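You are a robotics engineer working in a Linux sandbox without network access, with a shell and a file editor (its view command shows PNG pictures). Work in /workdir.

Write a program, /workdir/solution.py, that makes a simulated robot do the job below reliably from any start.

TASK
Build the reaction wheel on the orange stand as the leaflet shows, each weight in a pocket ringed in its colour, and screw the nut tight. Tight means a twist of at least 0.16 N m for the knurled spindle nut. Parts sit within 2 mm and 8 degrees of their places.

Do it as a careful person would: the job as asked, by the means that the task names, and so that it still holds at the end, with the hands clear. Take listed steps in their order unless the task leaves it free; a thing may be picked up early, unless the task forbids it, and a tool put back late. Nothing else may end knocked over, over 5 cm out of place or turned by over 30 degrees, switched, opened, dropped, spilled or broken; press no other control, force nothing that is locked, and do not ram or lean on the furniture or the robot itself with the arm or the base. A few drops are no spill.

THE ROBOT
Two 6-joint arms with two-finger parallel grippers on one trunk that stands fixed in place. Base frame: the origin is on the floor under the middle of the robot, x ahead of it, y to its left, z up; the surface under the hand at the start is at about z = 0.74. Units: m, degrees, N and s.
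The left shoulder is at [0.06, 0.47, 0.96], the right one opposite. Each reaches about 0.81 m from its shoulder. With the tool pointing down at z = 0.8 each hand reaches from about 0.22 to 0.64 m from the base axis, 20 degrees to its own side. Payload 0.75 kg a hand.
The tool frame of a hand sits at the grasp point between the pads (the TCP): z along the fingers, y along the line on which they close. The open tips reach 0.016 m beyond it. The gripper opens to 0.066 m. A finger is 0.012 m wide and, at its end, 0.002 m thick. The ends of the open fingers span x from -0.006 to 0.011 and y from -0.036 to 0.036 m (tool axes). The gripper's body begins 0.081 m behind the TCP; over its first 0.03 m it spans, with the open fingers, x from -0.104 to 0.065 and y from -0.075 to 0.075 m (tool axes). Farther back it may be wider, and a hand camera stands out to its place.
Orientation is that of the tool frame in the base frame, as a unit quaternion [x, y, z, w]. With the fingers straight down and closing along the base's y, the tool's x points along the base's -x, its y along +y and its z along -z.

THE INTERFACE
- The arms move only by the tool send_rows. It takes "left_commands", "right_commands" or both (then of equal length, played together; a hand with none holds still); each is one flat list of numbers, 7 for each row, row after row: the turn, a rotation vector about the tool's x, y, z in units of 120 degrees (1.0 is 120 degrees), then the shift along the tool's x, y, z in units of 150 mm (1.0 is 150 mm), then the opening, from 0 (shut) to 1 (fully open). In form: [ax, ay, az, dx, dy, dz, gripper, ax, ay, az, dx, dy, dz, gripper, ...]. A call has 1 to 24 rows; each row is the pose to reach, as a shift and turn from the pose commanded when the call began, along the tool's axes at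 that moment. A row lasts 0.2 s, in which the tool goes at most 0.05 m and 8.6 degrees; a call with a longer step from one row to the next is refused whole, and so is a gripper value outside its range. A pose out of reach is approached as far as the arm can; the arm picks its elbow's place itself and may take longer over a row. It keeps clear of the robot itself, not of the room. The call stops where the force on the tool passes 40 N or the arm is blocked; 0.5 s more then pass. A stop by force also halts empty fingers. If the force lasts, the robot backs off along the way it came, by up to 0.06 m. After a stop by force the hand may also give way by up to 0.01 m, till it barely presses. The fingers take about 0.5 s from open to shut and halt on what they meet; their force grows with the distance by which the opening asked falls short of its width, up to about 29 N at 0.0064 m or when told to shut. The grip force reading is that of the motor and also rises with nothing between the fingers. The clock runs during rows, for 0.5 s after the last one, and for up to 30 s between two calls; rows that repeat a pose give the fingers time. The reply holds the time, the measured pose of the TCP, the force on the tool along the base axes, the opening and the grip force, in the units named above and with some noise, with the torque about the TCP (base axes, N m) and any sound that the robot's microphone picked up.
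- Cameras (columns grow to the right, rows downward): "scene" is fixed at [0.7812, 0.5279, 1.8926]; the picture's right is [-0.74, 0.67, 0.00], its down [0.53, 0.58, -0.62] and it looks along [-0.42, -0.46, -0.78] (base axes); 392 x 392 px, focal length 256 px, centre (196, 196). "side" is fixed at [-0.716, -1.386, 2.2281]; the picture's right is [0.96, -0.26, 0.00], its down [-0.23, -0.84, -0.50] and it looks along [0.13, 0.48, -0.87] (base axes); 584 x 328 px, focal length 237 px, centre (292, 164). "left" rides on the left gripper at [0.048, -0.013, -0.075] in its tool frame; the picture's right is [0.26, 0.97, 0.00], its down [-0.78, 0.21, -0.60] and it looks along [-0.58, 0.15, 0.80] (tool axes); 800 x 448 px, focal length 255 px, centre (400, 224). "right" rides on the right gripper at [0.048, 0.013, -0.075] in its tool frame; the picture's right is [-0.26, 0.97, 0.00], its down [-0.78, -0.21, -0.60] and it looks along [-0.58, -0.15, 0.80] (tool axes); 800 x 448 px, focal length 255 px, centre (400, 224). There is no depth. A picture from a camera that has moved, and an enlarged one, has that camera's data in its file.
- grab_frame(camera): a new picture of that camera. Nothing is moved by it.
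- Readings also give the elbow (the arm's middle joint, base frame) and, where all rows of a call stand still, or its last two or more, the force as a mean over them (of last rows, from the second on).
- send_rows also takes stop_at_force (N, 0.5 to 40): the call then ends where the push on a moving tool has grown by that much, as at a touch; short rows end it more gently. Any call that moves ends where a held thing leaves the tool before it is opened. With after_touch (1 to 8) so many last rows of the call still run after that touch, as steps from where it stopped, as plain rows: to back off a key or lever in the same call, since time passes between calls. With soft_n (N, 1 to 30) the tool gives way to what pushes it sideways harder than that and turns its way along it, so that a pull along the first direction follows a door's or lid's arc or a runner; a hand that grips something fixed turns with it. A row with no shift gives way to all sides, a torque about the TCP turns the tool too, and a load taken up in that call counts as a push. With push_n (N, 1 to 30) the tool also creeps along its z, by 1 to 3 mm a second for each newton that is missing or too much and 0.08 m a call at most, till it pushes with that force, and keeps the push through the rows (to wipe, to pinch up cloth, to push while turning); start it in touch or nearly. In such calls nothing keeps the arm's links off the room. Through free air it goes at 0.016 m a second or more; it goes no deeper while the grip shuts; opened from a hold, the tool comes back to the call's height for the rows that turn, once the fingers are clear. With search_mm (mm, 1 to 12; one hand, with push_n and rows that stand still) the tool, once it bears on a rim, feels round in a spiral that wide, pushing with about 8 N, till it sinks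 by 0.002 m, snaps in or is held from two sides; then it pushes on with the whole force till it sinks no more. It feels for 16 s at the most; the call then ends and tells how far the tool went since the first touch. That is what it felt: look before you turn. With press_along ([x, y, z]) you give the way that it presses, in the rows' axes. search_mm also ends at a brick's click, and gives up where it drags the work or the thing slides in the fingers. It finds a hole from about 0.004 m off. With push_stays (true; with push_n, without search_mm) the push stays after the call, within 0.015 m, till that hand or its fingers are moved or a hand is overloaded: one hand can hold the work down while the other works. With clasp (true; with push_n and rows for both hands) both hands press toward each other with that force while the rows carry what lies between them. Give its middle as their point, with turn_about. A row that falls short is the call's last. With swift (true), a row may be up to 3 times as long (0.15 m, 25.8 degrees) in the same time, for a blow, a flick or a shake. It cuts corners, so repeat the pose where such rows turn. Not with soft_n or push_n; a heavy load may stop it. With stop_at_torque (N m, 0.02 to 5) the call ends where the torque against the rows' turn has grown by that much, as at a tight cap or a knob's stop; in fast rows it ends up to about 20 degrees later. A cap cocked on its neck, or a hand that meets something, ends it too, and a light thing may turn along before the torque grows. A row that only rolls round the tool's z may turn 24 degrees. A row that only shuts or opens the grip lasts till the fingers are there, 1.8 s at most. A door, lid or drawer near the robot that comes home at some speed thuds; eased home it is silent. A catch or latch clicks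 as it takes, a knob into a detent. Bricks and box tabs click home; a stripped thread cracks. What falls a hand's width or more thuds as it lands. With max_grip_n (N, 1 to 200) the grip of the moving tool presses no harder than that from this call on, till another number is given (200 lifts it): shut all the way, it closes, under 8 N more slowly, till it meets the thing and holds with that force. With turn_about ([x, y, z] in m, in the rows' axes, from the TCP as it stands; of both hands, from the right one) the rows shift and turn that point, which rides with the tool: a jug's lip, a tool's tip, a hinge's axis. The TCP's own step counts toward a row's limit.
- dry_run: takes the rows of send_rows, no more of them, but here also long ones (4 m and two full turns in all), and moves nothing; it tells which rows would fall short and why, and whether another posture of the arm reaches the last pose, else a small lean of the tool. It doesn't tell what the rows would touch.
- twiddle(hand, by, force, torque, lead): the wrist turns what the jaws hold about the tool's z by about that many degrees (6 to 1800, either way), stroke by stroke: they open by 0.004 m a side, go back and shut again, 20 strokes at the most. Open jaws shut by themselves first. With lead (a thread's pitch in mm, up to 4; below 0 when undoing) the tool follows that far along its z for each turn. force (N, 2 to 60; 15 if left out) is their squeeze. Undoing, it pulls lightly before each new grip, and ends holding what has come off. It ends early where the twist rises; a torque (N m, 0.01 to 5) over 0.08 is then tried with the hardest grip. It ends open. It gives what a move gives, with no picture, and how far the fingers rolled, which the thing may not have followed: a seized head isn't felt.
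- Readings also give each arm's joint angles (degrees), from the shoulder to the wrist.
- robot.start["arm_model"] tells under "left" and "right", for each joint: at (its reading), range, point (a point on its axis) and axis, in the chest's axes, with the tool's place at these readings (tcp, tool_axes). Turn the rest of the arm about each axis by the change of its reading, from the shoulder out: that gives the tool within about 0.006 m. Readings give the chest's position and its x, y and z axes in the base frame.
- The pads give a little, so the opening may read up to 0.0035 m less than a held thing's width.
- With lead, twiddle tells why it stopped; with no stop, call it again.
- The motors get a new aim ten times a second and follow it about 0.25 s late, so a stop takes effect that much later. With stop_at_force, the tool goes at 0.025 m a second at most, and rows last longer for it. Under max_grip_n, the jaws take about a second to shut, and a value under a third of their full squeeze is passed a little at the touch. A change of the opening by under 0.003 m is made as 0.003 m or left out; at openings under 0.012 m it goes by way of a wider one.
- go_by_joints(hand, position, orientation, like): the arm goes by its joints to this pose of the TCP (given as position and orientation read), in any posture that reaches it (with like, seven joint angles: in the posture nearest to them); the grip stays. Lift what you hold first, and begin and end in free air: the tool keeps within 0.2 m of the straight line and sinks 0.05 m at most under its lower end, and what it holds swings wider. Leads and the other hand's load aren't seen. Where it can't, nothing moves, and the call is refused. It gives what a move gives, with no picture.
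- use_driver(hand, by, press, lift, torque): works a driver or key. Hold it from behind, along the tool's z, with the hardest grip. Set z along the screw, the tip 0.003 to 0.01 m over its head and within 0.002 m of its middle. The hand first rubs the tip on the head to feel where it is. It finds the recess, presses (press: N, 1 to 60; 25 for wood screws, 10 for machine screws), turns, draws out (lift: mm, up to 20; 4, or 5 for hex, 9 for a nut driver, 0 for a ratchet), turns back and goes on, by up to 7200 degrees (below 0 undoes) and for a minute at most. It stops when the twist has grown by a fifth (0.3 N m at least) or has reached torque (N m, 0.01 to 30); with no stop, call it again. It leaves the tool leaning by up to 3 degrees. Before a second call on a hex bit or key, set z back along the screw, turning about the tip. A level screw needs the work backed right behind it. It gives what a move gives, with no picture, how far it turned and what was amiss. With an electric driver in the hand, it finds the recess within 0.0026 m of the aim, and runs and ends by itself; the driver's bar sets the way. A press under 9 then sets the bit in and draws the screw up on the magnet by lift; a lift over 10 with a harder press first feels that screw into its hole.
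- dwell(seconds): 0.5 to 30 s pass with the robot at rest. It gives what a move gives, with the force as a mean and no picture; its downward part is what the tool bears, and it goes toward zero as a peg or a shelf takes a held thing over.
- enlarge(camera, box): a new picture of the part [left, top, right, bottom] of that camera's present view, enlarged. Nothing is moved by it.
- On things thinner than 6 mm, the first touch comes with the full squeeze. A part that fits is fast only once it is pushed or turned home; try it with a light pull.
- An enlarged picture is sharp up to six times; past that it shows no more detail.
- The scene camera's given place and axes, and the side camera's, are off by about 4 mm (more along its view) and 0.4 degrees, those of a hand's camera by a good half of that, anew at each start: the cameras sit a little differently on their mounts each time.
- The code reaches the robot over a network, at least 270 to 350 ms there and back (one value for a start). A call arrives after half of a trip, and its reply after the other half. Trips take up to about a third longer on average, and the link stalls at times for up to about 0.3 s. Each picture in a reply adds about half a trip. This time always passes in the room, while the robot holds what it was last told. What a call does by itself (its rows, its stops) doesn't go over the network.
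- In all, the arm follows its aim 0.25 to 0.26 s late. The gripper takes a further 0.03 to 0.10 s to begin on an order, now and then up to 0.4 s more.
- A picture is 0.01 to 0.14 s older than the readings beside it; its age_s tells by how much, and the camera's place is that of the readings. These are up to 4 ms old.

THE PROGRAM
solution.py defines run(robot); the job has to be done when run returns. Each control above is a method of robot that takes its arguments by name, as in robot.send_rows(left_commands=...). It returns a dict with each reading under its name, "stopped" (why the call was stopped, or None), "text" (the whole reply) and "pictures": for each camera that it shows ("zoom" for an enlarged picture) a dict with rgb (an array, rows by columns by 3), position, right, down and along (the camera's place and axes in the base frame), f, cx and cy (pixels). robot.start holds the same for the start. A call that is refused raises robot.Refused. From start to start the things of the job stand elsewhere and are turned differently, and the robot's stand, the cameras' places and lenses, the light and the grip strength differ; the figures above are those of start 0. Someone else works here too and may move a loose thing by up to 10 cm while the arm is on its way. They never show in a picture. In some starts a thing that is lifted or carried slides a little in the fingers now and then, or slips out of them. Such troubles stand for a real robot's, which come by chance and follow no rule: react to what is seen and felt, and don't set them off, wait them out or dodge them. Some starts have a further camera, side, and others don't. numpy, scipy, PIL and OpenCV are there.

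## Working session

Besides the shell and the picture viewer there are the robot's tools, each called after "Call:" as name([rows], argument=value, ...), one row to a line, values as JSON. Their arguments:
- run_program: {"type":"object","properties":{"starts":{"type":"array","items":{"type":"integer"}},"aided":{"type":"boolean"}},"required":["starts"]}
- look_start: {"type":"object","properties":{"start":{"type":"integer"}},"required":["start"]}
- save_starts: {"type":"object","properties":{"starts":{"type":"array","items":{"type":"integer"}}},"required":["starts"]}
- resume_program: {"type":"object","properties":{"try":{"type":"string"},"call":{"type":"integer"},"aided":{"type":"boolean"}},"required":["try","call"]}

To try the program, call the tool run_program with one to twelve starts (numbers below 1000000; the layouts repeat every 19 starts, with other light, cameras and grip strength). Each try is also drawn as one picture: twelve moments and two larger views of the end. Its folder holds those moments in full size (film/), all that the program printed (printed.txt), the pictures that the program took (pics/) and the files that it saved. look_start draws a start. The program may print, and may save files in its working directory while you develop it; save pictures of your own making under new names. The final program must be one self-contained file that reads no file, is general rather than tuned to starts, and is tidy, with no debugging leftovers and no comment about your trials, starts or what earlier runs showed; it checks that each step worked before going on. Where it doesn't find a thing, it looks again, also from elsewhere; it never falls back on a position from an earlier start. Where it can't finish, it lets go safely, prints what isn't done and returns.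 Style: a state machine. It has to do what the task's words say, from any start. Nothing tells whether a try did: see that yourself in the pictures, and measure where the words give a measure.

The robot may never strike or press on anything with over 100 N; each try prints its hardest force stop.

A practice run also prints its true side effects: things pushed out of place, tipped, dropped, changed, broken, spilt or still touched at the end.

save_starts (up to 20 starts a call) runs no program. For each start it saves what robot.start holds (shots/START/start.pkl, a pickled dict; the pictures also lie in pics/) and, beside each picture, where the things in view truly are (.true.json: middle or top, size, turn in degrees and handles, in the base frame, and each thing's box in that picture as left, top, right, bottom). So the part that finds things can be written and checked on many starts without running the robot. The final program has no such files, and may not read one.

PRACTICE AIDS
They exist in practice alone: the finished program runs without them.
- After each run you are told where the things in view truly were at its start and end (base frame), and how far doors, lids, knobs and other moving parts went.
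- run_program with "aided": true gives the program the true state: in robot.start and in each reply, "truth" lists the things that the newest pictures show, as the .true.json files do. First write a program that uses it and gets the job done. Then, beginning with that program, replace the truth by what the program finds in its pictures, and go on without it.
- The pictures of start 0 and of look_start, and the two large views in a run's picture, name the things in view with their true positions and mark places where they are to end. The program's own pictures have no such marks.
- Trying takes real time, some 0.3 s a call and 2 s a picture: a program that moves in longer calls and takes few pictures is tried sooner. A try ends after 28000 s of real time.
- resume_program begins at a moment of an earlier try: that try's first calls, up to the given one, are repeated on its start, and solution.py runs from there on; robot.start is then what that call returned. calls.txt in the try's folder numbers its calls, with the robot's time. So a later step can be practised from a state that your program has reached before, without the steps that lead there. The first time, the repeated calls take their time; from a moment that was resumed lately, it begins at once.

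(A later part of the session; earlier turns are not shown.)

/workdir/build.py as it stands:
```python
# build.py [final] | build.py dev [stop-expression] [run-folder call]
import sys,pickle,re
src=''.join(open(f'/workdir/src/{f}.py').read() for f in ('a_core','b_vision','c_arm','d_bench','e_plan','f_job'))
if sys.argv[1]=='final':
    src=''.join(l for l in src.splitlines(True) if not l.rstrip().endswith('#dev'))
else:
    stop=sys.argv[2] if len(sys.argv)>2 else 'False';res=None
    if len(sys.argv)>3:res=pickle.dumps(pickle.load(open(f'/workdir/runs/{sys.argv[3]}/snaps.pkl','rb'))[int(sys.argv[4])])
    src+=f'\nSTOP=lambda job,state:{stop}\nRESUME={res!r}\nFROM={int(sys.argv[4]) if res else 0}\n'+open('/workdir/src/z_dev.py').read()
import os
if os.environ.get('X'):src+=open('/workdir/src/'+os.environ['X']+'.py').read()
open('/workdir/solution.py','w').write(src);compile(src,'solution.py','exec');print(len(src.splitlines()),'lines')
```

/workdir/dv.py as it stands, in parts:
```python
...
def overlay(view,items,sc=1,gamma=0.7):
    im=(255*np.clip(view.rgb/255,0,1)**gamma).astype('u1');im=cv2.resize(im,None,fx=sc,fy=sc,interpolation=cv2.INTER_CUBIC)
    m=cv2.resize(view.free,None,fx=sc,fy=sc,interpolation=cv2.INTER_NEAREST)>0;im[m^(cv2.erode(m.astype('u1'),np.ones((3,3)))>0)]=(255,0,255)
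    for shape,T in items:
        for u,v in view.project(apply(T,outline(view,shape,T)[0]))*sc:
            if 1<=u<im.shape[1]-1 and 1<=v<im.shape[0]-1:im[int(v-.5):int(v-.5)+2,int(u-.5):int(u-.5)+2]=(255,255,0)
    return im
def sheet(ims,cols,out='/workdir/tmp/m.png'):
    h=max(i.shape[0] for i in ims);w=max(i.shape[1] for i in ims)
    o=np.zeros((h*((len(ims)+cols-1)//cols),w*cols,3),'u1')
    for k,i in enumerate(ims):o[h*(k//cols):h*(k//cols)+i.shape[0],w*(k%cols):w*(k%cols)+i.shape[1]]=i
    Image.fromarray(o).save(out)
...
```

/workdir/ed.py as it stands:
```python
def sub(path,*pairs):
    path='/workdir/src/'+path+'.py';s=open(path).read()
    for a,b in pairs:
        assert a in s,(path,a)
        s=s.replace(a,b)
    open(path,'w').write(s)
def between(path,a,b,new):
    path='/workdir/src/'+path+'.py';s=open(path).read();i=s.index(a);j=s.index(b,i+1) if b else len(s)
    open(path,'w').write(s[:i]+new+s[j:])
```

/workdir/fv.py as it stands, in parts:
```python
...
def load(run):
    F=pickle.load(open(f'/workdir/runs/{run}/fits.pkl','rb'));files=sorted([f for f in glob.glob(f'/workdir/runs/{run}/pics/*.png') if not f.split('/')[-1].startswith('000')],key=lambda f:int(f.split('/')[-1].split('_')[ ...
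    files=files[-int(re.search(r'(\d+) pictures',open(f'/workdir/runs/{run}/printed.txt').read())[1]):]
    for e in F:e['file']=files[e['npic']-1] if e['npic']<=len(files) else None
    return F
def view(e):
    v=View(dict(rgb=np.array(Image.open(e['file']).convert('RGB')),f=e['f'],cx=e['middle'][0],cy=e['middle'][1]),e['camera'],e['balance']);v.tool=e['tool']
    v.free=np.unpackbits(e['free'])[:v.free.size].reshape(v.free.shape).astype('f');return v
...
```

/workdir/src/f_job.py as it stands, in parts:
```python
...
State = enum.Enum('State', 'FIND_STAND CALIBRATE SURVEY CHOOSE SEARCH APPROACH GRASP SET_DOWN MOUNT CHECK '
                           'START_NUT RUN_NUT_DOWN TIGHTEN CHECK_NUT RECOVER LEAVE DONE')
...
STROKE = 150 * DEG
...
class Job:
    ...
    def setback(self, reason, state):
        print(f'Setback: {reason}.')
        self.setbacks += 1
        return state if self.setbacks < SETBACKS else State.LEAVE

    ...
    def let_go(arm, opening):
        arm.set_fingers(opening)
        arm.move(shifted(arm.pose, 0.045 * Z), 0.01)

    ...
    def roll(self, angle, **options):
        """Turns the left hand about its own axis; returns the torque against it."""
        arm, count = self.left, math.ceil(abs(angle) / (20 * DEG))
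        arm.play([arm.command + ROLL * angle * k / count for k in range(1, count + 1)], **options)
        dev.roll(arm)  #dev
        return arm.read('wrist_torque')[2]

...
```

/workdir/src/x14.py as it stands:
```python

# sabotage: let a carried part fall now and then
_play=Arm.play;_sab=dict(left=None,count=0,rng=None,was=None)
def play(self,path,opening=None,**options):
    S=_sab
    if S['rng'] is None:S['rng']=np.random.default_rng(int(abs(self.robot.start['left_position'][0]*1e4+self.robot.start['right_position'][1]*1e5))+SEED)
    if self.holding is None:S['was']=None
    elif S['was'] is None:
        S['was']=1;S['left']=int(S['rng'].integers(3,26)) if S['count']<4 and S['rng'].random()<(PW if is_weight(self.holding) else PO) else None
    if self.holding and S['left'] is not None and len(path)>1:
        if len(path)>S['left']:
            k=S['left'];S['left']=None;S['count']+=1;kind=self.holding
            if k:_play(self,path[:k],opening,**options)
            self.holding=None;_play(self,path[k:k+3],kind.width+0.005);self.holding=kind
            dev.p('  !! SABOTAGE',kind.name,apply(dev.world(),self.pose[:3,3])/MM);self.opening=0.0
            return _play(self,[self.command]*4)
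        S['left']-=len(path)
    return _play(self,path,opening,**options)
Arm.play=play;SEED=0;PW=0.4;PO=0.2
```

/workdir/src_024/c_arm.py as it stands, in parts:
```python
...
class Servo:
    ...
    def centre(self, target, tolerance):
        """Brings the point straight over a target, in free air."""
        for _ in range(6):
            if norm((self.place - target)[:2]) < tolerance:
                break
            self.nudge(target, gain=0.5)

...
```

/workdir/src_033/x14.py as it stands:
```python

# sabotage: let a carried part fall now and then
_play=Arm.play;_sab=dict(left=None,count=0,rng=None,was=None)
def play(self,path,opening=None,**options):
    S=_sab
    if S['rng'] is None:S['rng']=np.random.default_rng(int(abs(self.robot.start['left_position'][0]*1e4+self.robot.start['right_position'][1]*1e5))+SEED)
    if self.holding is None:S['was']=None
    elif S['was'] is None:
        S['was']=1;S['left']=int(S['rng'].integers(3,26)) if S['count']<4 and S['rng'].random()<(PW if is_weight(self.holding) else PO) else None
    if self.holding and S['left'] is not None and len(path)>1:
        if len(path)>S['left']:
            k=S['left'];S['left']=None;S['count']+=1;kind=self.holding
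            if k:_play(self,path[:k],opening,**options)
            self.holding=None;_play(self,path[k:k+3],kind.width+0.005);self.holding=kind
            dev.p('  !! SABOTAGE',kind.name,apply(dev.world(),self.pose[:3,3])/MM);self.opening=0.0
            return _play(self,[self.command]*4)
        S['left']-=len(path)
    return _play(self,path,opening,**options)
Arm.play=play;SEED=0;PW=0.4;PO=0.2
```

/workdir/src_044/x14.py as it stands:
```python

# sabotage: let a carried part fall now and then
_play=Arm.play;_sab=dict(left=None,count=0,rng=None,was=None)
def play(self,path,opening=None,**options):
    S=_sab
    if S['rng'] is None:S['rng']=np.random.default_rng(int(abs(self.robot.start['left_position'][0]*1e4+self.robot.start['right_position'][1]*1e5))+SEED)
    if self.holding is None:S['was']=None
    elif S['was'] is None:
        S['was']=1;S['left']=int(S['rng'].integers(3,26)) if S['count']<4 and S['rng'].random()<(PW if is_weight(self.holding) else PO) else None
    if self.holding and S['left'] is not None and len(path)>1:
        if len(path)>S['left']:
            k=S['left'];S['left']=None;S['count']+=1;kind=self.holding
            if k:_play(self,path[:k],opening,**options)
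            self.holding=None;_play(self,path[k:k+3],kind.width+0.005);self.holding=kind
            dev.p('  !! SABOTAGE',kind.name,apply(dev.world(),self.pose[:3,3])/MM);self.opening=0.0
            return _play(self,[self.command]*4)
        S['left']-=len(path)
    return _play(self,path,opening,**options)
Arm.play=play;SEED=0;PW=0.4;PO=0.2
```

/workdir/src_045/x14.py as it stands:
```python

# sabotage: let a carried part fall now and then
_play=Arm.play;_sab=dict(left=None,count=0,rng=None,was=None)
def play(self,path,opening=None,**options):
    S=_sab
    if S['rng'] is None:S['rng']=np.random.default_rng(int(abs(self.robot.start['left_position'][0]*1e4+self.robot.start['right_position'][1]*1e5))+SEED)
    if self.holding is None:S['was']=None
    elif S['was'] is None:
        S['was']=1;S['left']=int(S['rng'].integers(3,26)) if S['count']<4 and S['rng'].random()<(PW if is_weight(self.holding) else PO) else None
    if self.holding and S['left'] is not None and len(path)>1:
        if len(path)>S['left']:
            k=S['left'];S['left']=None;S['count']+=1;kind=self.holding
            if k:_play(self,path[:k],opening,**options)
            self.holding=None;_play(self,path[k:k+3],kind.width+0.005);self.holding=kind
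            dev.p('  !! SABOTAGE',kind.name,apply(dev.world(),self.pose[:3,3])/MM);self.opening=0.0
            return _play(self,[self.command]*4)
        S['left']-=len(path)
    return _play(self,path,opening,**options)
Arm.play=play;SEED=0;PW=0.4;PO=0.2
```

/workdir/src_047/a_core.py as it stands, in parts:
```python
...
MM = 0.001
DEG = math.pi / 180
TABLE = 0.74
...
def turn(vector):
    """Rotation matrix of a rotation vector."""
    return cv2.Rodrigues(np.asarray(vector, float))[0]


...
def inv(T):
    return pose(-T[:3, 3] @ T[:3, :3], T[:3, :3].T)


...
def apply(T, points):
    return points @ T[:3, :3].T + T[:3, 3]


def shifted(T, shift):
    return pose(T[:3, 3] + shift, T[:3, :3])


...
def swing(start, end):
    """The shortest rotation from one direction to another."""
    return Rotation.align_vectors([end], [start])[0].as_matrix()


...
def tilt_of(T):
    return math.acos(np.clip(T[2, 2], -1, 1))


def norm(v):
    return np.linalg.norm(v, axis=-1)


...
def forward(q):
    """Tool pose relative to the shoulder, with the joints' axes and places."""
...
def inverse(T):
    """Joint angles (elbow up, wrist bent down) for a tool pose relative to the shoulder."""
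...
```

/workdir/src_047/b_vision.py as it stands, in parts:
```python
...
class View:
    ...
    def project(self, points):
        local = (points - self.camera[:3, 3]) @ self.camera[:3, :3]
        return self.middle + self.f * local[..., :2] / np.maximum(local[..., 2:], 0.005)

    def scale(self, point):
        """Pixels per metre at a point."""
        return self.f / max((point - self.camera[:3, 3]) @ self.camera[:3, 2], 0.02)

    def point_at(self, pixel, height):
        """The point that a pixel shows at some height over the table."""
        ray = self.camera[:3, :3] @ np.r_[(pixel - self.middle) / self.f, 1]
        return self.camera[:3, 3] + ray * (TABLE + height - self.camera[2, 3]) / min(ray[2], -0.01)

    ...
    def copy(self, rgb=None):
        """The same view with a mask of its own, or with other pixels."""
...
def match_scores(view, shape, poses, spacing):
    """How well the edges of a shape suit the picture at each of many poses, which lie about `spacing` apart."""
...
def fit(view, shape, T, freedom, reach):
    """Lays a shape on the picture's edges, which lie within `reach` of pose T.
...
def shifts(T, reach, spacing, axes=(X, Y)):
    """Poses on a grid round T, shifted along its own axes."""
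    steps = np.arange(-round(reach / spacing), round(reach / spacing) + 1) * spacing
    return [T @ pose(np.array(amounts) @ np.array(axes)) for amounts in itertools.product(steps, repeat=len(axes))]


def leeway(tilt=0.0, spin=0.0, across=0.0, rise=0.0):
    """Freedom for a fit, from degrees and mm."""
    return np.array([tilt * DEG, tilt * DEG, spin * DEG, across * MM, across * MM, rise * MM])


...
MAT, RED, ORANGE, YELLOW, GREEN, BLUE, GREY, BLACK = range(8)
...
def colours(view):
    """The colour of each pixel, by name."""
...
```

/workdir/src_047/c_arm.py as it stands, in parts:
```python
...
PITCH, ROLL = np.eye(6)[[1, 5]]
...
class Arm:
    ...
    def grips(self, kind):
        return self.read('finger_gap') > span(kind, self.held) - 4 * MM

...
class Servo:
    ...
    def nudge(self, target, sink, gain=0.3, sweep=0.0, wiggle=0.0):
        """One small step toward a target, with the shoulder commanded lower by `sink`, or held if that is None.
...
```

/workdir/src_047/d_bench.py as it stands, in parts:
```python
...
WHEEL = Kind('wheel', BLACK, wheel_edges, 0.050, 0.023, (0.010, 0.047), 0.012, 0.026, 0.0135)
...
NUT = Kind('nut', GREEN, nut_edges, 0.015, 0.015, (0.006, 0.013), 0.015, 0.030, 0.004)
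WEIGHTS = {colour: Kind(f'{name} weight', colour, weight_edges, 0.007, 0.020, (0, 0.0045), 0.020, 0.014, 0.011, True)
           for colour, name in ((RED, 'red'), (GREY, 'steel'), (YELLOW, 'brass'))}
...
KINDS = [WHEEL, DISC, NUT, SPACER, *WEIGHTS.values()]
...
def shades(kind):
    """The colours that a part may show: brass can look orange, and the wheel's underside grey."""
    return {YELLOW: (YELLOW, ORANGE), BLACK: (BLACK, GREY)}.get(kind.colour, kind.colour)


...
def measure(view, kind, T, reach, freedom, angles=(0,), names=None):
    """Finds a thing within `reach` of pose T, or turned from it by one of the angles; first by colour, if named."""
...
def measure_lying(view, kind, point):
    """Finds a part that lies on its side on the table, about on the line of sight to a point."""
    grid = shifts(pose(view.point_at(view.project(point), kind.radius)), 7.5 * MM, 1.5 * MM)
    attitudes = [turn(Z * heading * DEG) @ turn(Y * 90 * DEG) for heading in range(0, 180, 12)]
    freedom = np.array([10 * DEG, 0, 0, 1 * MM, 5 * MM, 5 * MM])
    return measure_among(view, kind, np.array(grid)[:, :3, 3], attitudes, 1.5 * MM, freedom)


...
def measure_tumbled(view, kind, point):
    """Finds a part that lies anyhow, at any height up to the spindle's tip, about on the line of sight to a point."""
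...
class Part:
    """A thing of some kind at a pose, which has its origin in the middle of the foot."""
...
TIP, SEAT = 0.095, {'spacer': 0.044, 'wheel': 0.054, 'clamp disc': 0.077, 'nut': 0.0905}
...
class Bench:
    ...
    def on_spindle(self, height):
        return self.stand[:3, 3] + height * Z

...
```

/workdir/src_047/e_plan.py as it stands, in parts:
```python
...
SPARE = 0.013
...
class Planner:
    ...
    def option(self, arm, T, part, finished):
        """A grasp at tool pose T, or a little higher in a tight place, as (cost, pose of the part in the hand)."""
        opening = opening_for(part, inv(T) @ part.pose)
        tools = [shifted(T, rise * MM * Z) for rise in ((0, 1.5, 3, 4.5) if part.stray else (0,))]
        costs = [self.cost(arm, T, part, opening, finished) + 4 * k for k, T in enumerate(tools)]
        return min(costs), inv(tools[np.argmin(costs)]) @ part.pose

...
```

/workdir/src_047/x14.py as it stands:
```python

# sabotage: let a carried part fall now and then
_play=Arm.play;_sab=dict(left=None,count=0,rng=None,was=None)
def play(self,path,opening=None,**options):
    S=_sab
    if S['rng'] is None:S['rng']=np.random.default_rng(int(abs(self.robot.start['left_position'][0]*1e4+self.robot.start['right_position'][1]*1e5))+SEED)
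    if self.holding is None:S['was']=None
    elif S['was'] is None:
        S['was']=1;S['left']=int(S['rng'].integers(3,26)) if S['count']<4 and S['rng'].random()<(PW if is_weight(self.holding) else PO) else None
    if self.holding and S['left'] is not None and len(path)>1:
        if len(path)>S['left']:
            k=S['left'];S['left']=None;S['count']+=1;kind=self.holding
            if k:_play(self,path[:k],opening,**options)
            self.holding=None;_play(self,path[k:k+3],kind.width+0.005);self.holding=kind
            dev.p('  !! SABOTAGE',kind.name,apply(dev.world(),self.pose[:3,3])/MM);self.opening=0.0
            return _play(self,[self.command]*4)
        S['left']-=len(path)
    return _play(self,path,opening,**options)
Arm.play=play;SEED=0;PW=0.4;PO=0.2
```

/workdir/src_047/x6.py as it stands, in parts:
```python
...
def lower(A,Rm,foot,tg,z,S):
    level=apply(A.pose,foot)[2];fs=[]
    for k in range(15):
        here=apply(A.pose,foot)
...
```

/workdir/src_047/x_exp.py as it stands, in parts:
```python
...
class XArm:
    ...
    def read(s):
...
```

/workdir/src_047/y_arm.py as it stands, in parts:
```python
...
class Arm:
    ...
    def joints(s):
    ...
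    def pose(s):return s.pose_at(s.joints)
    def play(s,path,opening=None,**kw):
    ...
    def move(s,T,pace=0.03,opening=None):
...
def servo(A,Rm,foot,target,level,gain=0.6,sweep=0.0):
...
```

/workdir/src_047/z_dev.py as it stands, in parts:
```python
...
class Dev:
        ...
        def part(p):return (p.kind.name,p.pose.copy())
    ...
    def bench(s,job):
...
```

View /workdir/tmp/m.png

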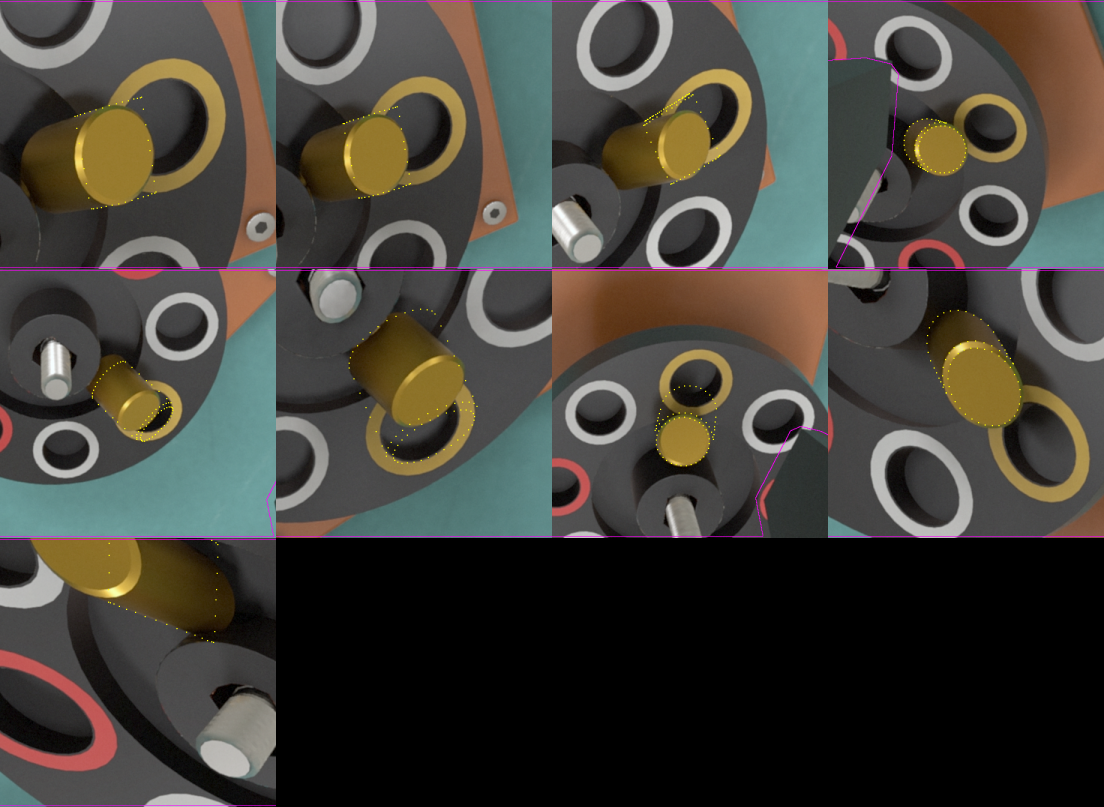

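```bash
cd /workdir && cat > tt25.py <<'E'
__name__='x';exec(open('/workdir/fv.py').read())
import time
F=load('048_start64');ims=[];kind=WEIGHTS[YELLOW]
e=F[58];v=view(e);p=apply(inv(e['world']),np.array([.489,.133,.815]));R=measure_tumbled(v,kind,p).pose[:3,:3];R=R if R[2,2]>0 else R@turn(Y*math.pi)
for i in (53,54,56,58,62,65,68,69,73):
    e=F[i];v=view(e)
    s=measure(v,kind,pose(p-.01*R[:,2],R),3*MM,leeway(15,0,20,20));s=fit(v,kind.shape,s.pose,leeway(15,0,20,20),1*MM);P=Part(kind,s.pose)
    print(i,'q %.2f seen %.2f tilt %.0f'%(s.quality,s.seen,tilt_of(s.pose)/DEG),(P.middle-p)/MM)
    names=colours(v);pal=np.array([[60,150,150],[255,0,0],[255,128,0],[255,255,0],[0,200,0],[0,0,255],[170,170,170],[0,0,0]],np.uint8)
    o=overlay(v,[(kind.shape,s.pose)]);ims.append(cv2.resize(o[:,170:630],None,fx=.5,fy=.5,interpolation=cv2.INTER_AREA));ims.append(cv2.resize(pal[names][:,170:630],None,fx=.5,fy=.5,interpolation=cv2.INTER_AREA))
sheet(ims,6)
E
python3 tt25.py
```

```text
53 q 0.90 seen 1.00 tilt 30 [-0.51 -0.    1.8 ]
54 q 0.86 seen 1.00 tilt 30 [-0.64  0.05  1.91]
56 q 0.92 seen 1.00 tilt 30 [-0.98 -1.11  1.28]
58 q 0.85 seen 1.00 tilt 30 [-1.01  0.67  3.12]
62 q 0.84 seen 1.00 tilt 30 [-0.6  -1.98  4.01]
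65 q 0.81 seen 1.00 tilt 30 [0.15 0.27 1.73]
68 q 0.54 seen 1.00 tilt 38 [-5.44  6.77 18.2 ]
69 q 0.81 seen 1.00 tilt 30 [-1.97  0.61  3.11]
73 q 0.78 seen 0.66 tilt 30 [0.45 0.55 1.69]
```

View /workdir/tmp/m.png

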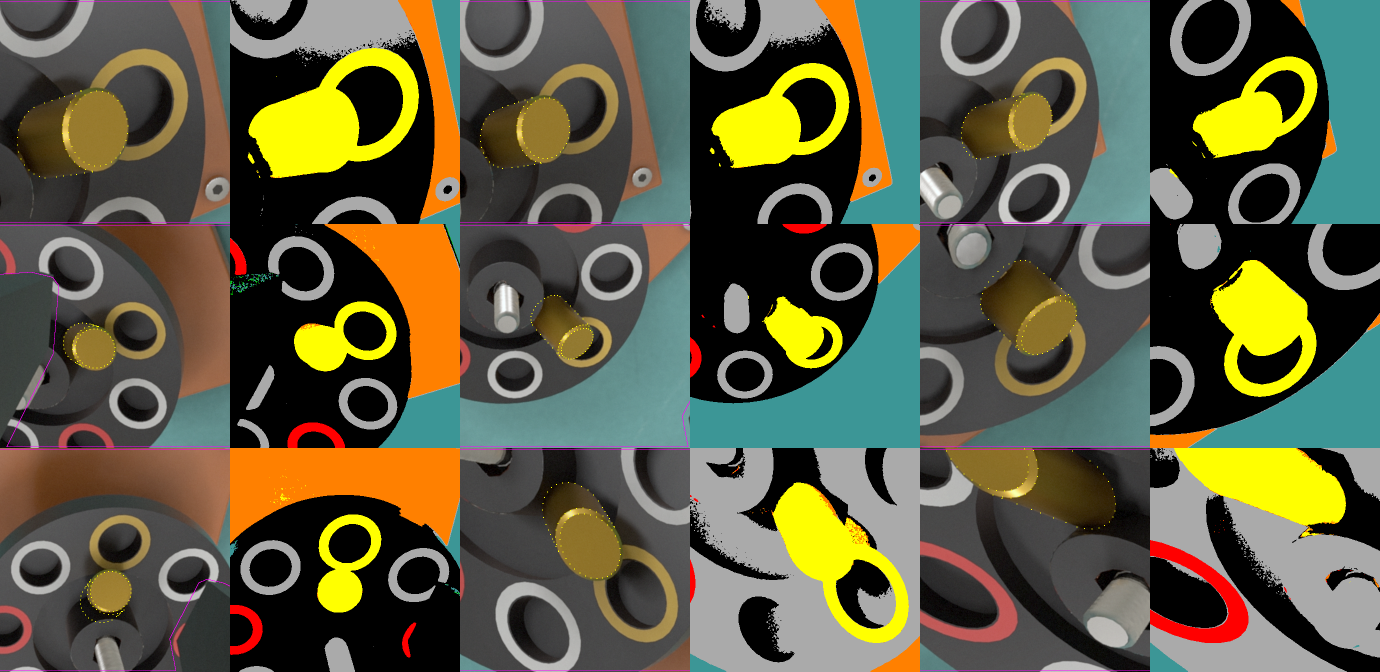

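```bash
cd /workdir && cat > tt26.py <<'E'
# regression of weight identification on all logged close-ups
__name__='x';exec(open('/workdir/fv.py').read())
import os,time
K={k.name:k for k in KINDS};cases=[]
if not os.path.exists('tmp/cases.pkl'):
    for r in sorted(os.listdir('runs')):
        if r[:3] not in ('035','047','048'):continue
        seen=set()
        for i,e in enumerate(load(r)):
            if e['tag']=='stray' and 'weight' in e['kind'] and e['truth'] and e['file'] not in seen:
                seen.add(e['file']);v=view(e);nm={'red':'alumin','ste':'steel','bra':'brass'}[e['kind'][:3]]
                for t in e['truth']:
                    if nm in t['name']:
                        p=apply(inv(e['world']),np.array(t['centre']))
                        if norm(v.project(p)-[400,224])/v.scale(p)<.014 and abs(t['centre'][2]-.807)>.0015:cases.append((r,i,e,p,t['tilt']))
    pickle.dump(cases,open('tmp/cases.pkl','wb'))
cases=pickle.load(open('tmp/cases.pkl','rb'));print(len(cases))
def trial(f,sel=lambda c:True):
    ok=0;bad=[];t0=time.time()
    for c in filter(sel,cases):
        r,i,e,p,tilt=c;v=view(e);kind=K[e['kind']];s=f(v,kind,v.point_at(np.array([400,224.]),.03));err=norm(Part(kind,s.pose).middle-p)/MM
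        if s.quality>=.8 and err<8:ok+=1
        else:bad.append('%s:%d %s z%.0f t%d q%.2f e%.0f'%(r[1:3]+r[9:],i,e['kind'][0],(p[2]-TABLE)/MM,tilt,s.quality,err))
    print('ok',ok,'bad',len(bad),'%.0fs'%(time.time()-t0),' | '.join(bad))
if len(sys.argv)>1:trial(measure_tumbled)
E
timeout 560 python3 tt26.py 1
```

```text
111
ok 68 bad 43 97s 350:48 b z73 t89 q0.49 e36 | 350:53 b z73 t89 q0.45 e71 | 350:101 s z71 t56 q0.49 e60 | 351:72 s z7 t90 q0.80 e2 | 351:137 r z7 t90 q0.79 e3 | 3511:63 s z7 t90 q0.80 e3 | 3511:72 s z7 t90 q0.80 e1 | 3511:85 s z7 t90 q0.80 e2 | 3511:174 s z7 t90 q0.80 e2 | 3518:69 s z73 t89 q0.61 e13 | 3518:73 s z73 t89 q0.67 e3 | 3518:91 s z73 t89 q0.77 e55 | 3518:107 s z70 t53 q0.58 e11 | 3518:112 s z70 t52 q0.49 e21 | 357:61 r z70 t51 q0.41 e11 | 358:78 s z7 t90 q0.80 e1 | 358:112 b z70 t47 q0.45 e12 | 4859:43 b z70 t51 q0.53 e11 | 4860:78 r z70 t53 q0.43 e14 | 4860:79 r z70 t53 q0.49 e14 | 4860:82 r z70 t53 q0.47 e24 | 4860:88 r z70 t48 q0.51 e57 | 4860:90 r z70 t48 q0.46 e22 | 4860:91 r z70 t48 q0.51 e45 | 4860:94 r z70 t48 q0.43 e47 | 4860:102 r z71 t111 q0.86 e55 | 4861:44 r z7 t90 q0.74 e15 | 4861:75 b z71 t63 q0.59 e5 | 4862:63 r z7 t90 q0.79 e3 | 4864:53 b z75 t150 q0.45 e15 | 4864:54 b z75 t150 q0.48 e70 | 4864:56 b z75 t150 q0.36 e51 | 4864:58 b z75 t150 q0.68 e21 | 4864:62 b z75 t150 q0.43 e47 | 4864:65 b z75 t150 q0.42 e39 | 4864:68 b z75 t150 q0.54 e20 | 4864:69 b z75 t150 q0.60 e18 | 4865:54 r z7 t90 q0.74 e13 | 4865:56 r z7 t90 q0.76 e10 | 4865:58 r z7 t90 q0.79 e11 | 4865:92 s z70 t54 q0.55 e10 | 4866:59 s z7 t90 q0.76 e2 | 4866:68 s z70 t130 q0.69 e8
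```

```bash
cd /workdir && cat > tt27.py <<'E'
exec(open('/workdir/tt26.py').read())
def solid(view,kind,point):
    w=max(2,round(4.2*MM*view.scale(point)))
    return cv2.morphologyEx(np.uint8(colours(view)==kind.colour),cv2.MORPH_OPEN,cv2.getStructuringElement(cv2.MORPH_ELLIPSE,(w,w)))
def among(view,kind,middles,attitudes,spacing,freedom,mask,n):
    guide=view.copy(0.25*view.rgb+np.float32(60)*mask[...,None]);options=[]
    for axes in attitudes:
        poses = np.tile(pose(rotation=axes), (len(middles), 1, 1));poses[:, :3, 3] = middles - kind.height / 2 * axes[:, 2]
        scores = match_scores(guide, kind.shape, poses, spacing);options.append((scores.max(), poses[scores.argmax()]))
    S=[]
    for _, T in sorted(options, key=lambda option: -option[0])[:n]:
        rough = fit(view, kind.shape, T, freedom, 1.5 * spacing);S.append(fit(view, kind.shape, rough.pose, freedom, 1 * MM))
    return max(S,key=lambda s:s.quality*min(s.seen,.8))
def variant(opened,centre,hs,nd,sp,reach,n=14):
    def f(view,kind,point):
        point=view.point_at(view.project(point),.072);mask=solid(view,kind,point) if opened else np.uint8(colours(view)==kind.colour)
        if centre:
            _,_,st,px=cv2.connectedComponentsWithStats(solid(view,kind,point))
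            if len(px)>1:
                d=norm(px[1:]-view.project(point));
                if d.min()<.015*view.scale(point):point=view.point_at(px[1:][d.argmin()],.072)
        eye=view.camera[:3,3];sight=(point-eye)/norm(point-eye);across=swing(Z,sight)
        far,near=(max((TABLE+h-eye[2])/sight[2],.06) for h in hs)
        grid=[T for d in np.geomspace(near,far,nd) for T in shifts(pose(eye+d*sight,across),reach*sp,sp)]
        att=[turn(Z*h)@turn(Y*t) for t in np.arange(0,121,15)*DEG for h in np.linspace(0,2*math.pi,max(1,round(24*math.sin(t))),endpoint=False)]
        return among(view,kind,np.array(grid)[:,:3,3],[a for a in att if a[:,2]@sight<.1],sp,leeway(15,0,20,20),mask,n)
    return f
sel=lambda c:c[3][2]>TABLE+.072
for a in [(1,0,(.004,.1),7,.002,3),(1,1,(.004,.1),7,.002,3),(0,0,(.070,.078),2,.002,5),(1,0,(.070,.078),2,.002,5),(1,1,(.070,.078),2,.0015,4),(1,0,(.073,.073),1,.0015,7)]:print(a,end=' ');trial(variant(*a),sel)
E
timeout 560 python3 tt27.py
```

```text
111
(1, 0, (0.004, 0.1), 7, 0.002, 3) ok 2 bad 12 10s 350:48 b z73 t89 q0.61 e80 | 350:53 b z73 t89 q0.79 e77 | 3518:69 s z73 t89 q0.61 e13 | 3518:73 s z73 t89 q0.76 e87 | 4864:53 b z75 t150 q0.52 e48 | 4864:54 b z75 t150 q0.61 e10 | 4864:56 b z75 t150 q0.70 e83 | 4864:58 b z75 t150 q0.69 e18 | 4864:62 b z75 t150 q0.73 e85 | 4864:65 b z75 t150 q0.64 e79 | 4864:68 b z75 t150 q0.70 e19 | 4864:69 b z75 t150 q0.60 e17
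(1, 1, (0.004, 0.1), 7, 0.002, 3) ok 5 bad 9 11s 3518:69 s z73 t89 q0.89 e86 | 4864:53 b z75 t150 q0.62 e51 | 4864:54 b z75 t150 q0.62 e8 | 4864:56 b z75 t150 q0.70 e83 | 4864:58 b z75 t150 q0.59 e102 | 4864:62 b z75 t150 q0.73 e88 | 4864:65 b z75 t150 q0.64 e84 | 4864:68 b z75 t150 q0.48 e35 | 4864:69 b z75 t150 q0.58 e26
(0, 0, (0.07, 0.078), 2, 0.002, 5) ok 5 bad 9 9s 3518:69 s z73 t89 q0.54 e19 | 3518:73 s z73 t89 q0.62 e2 | 4864:53 b z75 t150 q0.53 e11 | 4864:54 b z75 t150 q0.53 e12 | 4864:56 b z75 t150 q0.43 e10 | 4864:58 b z75 t150 q0.66 e21 | 4864:62 b z75 t150 q0.44 e42 | 4864:65 b z75 t150 q0.40 e16 | 4864:68 b z75 t150 q0.70 e19
(1, 0, (0.07, 0.078), 2, 0.002, 5) ok 9 bad 5 9s 3518:69 s z73 t89 q0.64 e5 | 4864:58 b z75 t150 q0.87 e12 | 4864:62 b z75 t150 q0.64 e9 | 4864:65 b z75 t150 q0.59 e6 | 4864:68 b z75 t150 q0.73 e20
(1, 1, (0.07, 0.078), 2, 0.0015, 4) ok 8 bad 6 8s 3518:69 s z73 t89 q0.73 e2 | 3518:73 s z73 t89 q0.64 e10 | 3518:81 s z73 t89 q0.54 e4 | 4864:56 b z75 t150 q0.62 e8 | 4864:62 b z75 t150 q0.57 e4 | 4864:68 b z75 t150 q0.73 e19
(1, 0, (0.073, 0.073), 1, 0.0015, 7) ok 8 bad 6 8s 3518:69 s z73 t89 q0.62 e18 | 3518:81 s z73 t89 q0.66 e4 | 4864:58 b z75 t150 q0.87 e12 | 4864:62 b z75 t150 q0.64 e9 | 4864:65 b z75 t150 q0.61 e2 | 4864:68 b z75 t150 q0.70 e19
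```

```bash
cd /workdir && cat > p9.py <<'E'
from ed import sub, between
sub('d_bench',
("""def sunken(kind, seen):""","""def solid(view, mask, point):
    \"\"\"A mask without what is as thin as the rings round the pockets, at the distance of a point.\"\"\"
    width = max(2, round(4.3 * MM * view.scale(point)))
    brush = cv2.getStructuringElement(cv2.MORPH_ELLIPSE, (width, width))
    return cv2.morphologyEx(np.uint8(mask), cv2.MORPH_OPEN, brush)


def sunken(kind, seen):"""),
("""    own_colour, options = (colours(view) == kind.colour)[..., None], []
    guide = view if kind is WHEEL else view.copy(0.25 * view.rgb + np.float32(60) * own_colour)
""","""    own_colour, options = solid(view, colours(view) == kind.colour, middles.mean(0)), []
    guide = view if kind is WHEEL else view.copy(0.25 * view.rgb + np.float32(60) * own_colour[..., None])
"""),
("""def measure_tumbled(view, kind, point):""","""def measure_tumbled(view, kind, point, on_wheel=False):"""),
("""    far, near = (max((TABLE + height - eye[2]) / sight[2], 0.06) for height in (0.004, TIP + 0.005))
    across = swing(Z, sight)
    grid = [T for distance in np.geomspace(near, far, 7)
            for T in shifts(pose(eye + distance * sight, across), 3 * spacing, spacing)]
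""","""    heights, levels, steps = ((0.070, 0.078), 2, 5) if on_wheel else ((0.004, TIP + 0.005), 7, 3)
    far, near = (max((TABLE + height - eye[2]) / sight[2], 0.06) for height in heights)
    grid = [T for distance in np.geomspace(near, far, levels)
            for T in shifts(pose(eye + distance * sight, swing(Z, sight)), steps * spacing, spacing)]
"""),
("""        width = max(2, round(4.5 * MM * view.scale(view.point_at(view.middle, 0.03))))
        coloured = np.isin(names, shades(kind)) & (names != ORANGE)
        mask = cv2.morphologyEx(np.uint8(coloured * view.free), cv2.MORPH_OPEN,
                                cv2.getStructuringElement(cv2.MORPH_ELLIPSE, (width, width)))
        _, _, stats, pixels = cv2.connectedComponentsWithStats(mask)
""","""        coloured = np.isin(names, shades(kind)) & (names != ORANGE) & (view.free > 0)
        mask = solid(view, coloured, view.point_at(view.middle, 0.05 if self.mounted[1:] else 0.03))
        _, _, stats, pixels = cv2.connectedComponentsWithStats(mask)
"""),
("""            options.append((measure_lying(view, kind, point), 0.7))
""","""            options.append((measure_lying(view, kind, point), 0.7))
            if norm(view.point_at(view.project(point), 0.074) - self.on_spindle(0.074)) < WHEEL.radius:
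                options.append((measure_tumbled(view, kind, point, on_wheel=True), 0.78))
"""),
)
sub('f_job',
("""        servo.lower(part.place + back, 1.2 * MM)
""","""        servo.lower(part.place + back, 1.2 * MM)
        servo.centre(part.place + back, 1.5 * MM)
"""),
("""    def roll(self, angle, **options):
        \"\"\"Turns the left hand about its own axis; returns the torque against it.\"\"\"
        arm, count = self.left, math.ceil(abs(angle) / (20 * DEG))
        arm.play([arm.command + ROLL * angle * k / count for k in range(1, count + 1)], **options)
""","""    def roll(self, angle, about=(0, 0, 0)):
        \"\"\"Turns the left hand about its own axis, or a parallel one through a point; returns the torque against it.\"\"\"
        arm, pivot = self.left, pose(about)
        count = math.ceil(abs(angle) / ((7 if any(about) else 20) * DEG))
        turns = [pivot @ pose(rotation=turn(Z * angle * k / count)) @ inv(pivot) for k in range(1, count + 1)]
        arm.play([inverse(forward(arm.command)[0] @ each) for each in turns])
"""),
("""        self.drag = [self.roll(STROKE - arm.joints[5])]
""","""        self.nut = Part(NUT, pose(tip))
        self.drag = [self.roll(STROKE - arm.joints[5], about=servo.point)]
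"""),
("""            arm.move(shifted(arm.pose, 0.025 * Z), 0.008)
            return self.setback('the nut did not take the thread', State.MOUNT)
        arm.play([resting - PITCH * 1 * DEG] * 2)
        self.nut = Part(NUT, pose(tip))
""","""            self.nut = None
            arm.move(shifted(arm.pose, 0.025 * Z), 0.008)
            return self.setback('the nut did not take the thread', State.MOUNT)
        arm.play([resting - PITCH * 1 * DEG] * 2)
"""),
("""        return self.setback('the nut turns without end', State.LEAVE)
""","""        self.let_go(self.left, NUT.width + SPARE)
        self.bench.loose.append(self.nut)
        self.nut = None
        return self.setback('the nut turns without going down', State.CHOOSE)
"""),
("""        if arm.holding and arm.grips(arm.holding):
            arm.move""","""        if arm.holding and arm.grips(arm.holding) and not self.nut:
            arm.move"""),
)
sub('c_arm',
("""    def press(self, target, **options):""","""    def centre(self, target, tolerance):
        \"\"\"Steers the point back in line with a target, if it has strayed.\"\"\"
        for _ in range(4):
            if norm((target - self.place)[:2]) > tolerance and self.load < 2.5:
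                self.nudge(target, None)

    def press(self, target, **options):"""),
)
E
python3 p9.py; cat >> tt26.py <<'E'
def every(v,kind,point):
    o=[(measure_tumbled(v,kind,point),.8),(measure_lying(v,kind,point),.7)]
    if norm(v.point_at(v.project(point),.074)[:2]-[.492,.11])<.05:o.append((measure_tumbled(v,kind,point,True),.78))
    s,b=max(o,key=lambda o:o[0].quality-o[1]);return s._replace(quality=s.quality+.8-b)
if len(sys.argv)>2:trial(every)
E
sed -i 's/if len(sys.argv)>1:trial(measure_tumbled)/if len(sys.argv)==2:trial(measure_tumbled)/' tt26.py; timeout 560 python3 tt26.py 1 1; grep -h "held nut" runs/04[78]*/log.txt | awk '{print $9,$10}' | tr -d '[' | sed 's/foot //' | awk '{printf "%s ",$1}'
```

```text
111
ok 92 bad 19 134s 350:101 s z71 t56 q0.68 e26 | 3518:69 s z73 t89 q0.57 e18 | 3518:107 s z70 t53 q0.65 e15 | 3518:112 s z70 t52 q0.62 e16 | 357:61 r z70 t51 q0.66 e52 | 358:112 b z70 t47 q0.59 e5 | 4859:43 b z70 t51 q0.59 e49 | 4860:78 r z70 t53 q0.52 e11 | 4860:79 r z70 t53 q0.66 e17 | 4860:88 r z70 t48 q0.61 e11 | 4860:90 r z70 t48 q0.49 e70 | 4860:91 r z70 t48 q0.63 e1 | 4860:94 r z70 t48 q0.61 e9 | 4860:102 r z71 t111 q0.86 e55 | 4864:58 b z75 t150 q0.89 e12 | 4864:62 b z75 t150 q0.66 e9 | 4864:65 b z75 t150 q0.64 e79 | 4864:68 b z75 t150 q0.72 e19 | 4866:68 s z70 t130 q0.79 e53
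0.6 0.8 4.8 4.9 -3.2 -3.4 -2.3 -2.3 5.3 5.4 -1.2 -1.2 5.1 5.1 0.6 0.6 -0.6 -0.7 0.3 0.4 5.5 5.6 -0.2 -0.1 0.3 0.2 1.7 1.7 -0. 0. 6.7 6.7 -0.1 -0.1 -5.2 -5.5 -0.4 -0.4 10.5 10.4 -0.9 -0.9 4.1 4.2 -3. -2.9 6. 6.1 -0.5 -0.4 -0.8 -0.8 -0.9 -0.5 -0.4 0. 0. -1.6 -1.5 7.2 7.3 -1.3 -1.3 7.7 7.7 -0.6 -0.4 
```

```bash
cd /workdir && python3 - <<'E'
from ed import sub
sub('c_arm',("PITCH, ROLL = np.eye(6)[[1, 5]]","PITCH = np.eye(6)[1]"))
E
grep -n "ROLL\b" src/[a-f]_*.py; python3 build.py dev "job.setbacks>4 or len(job.bench.mounted)>2" 048_start64 309
```

```text
2002 lines
```

Call:
resume_program(try="048_start64", call=309, aided=true)

```text
start 64: the program ran to its end; ended at 604 s after 98 calls; force stops 0; side effects: none; picture: runs/049_start64/film.png
truly, at the start (base frame, m): spacer ring middle [0.511, 0.235, 0.745], turned -71.0 degrees; pocketed reaction wheel middle [0.471, 0.339, 0.751], turned -76.0 degrees; brass rim weight middle [0.405, -0.003, 0.75], turned -119.0 degrees; steel rim weight middle [0.544, -0.043, 0.75], turned -98.0 degrees; aluminium rim weight middle [0.554, -0.169, 0.75], turned -105.0 degrees; steel rim weight middle [0.5, -0.103, 0.75], turned -89.0 degrees; brass rim weight middle [0.353, -0.061, 0.75], turned -60.0 degrees; steel rim weight middle [0.507, -0.194, 0.75], turned -100.0 degrees; aluminium rim weight middle [0.37, 0.09, 0.75], turned -61.0 degrees; steel rim weight middle [0.393, 0.055, 0.75], turned -90.0 degrees; clamp disc middle [0.607, -0.089, 0.746], turned -90.0 degrees; knurled spindle nut middle [0.606, 0.137, 0.747], turned -122.0 degrees
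truly, at the end (base frame, m): pocketed reaction wheel middle [0.492, 0.11, 0.805], turned -88.0 degrees; steel rim weight middle [0.544, -0.043, 0.75], turned -98.0 degrees; aluminium rim weight middle [0.554, -0.169, 0.75], turned -105.0 degrees; steel rim weight middle [0.5, -0.103, 0.75], turned -89.0 degrees; brass rim weight middle [0.491, 0.147, 0.807], turned -71.0 degrees; steel rim weight middle [0.507, -0.194, 0.75], turned -100.0 degrees; aluminium rim weight middle [0.37, 0.09, 0.75], turned -61.0 degrees; steel rim weight middle [0.393, 0.055, 0.75], turned -90.0 degrees; clamp disc middle [0.607, -0.089, 0.746], turned -90.0 degrees; knurled spindle nut middle [0.606, 0.137, 0.747], turned -122.0 degrees; leaflet middle [0.779, 0.131, 0.873], turned -91.0 degrees
real 294 s, cpu 9 s, 407 calls, 16 pictures
```

```bash
cd /workdir && sed -i 's/SEED=0;PW=0.4;PO=0.2/SEED=1;PW=0.3;PO=0.35/' src/x14.py && X=x14 python3 build.py dev "job.setbacks>20"
```

```text
2021 lines
```

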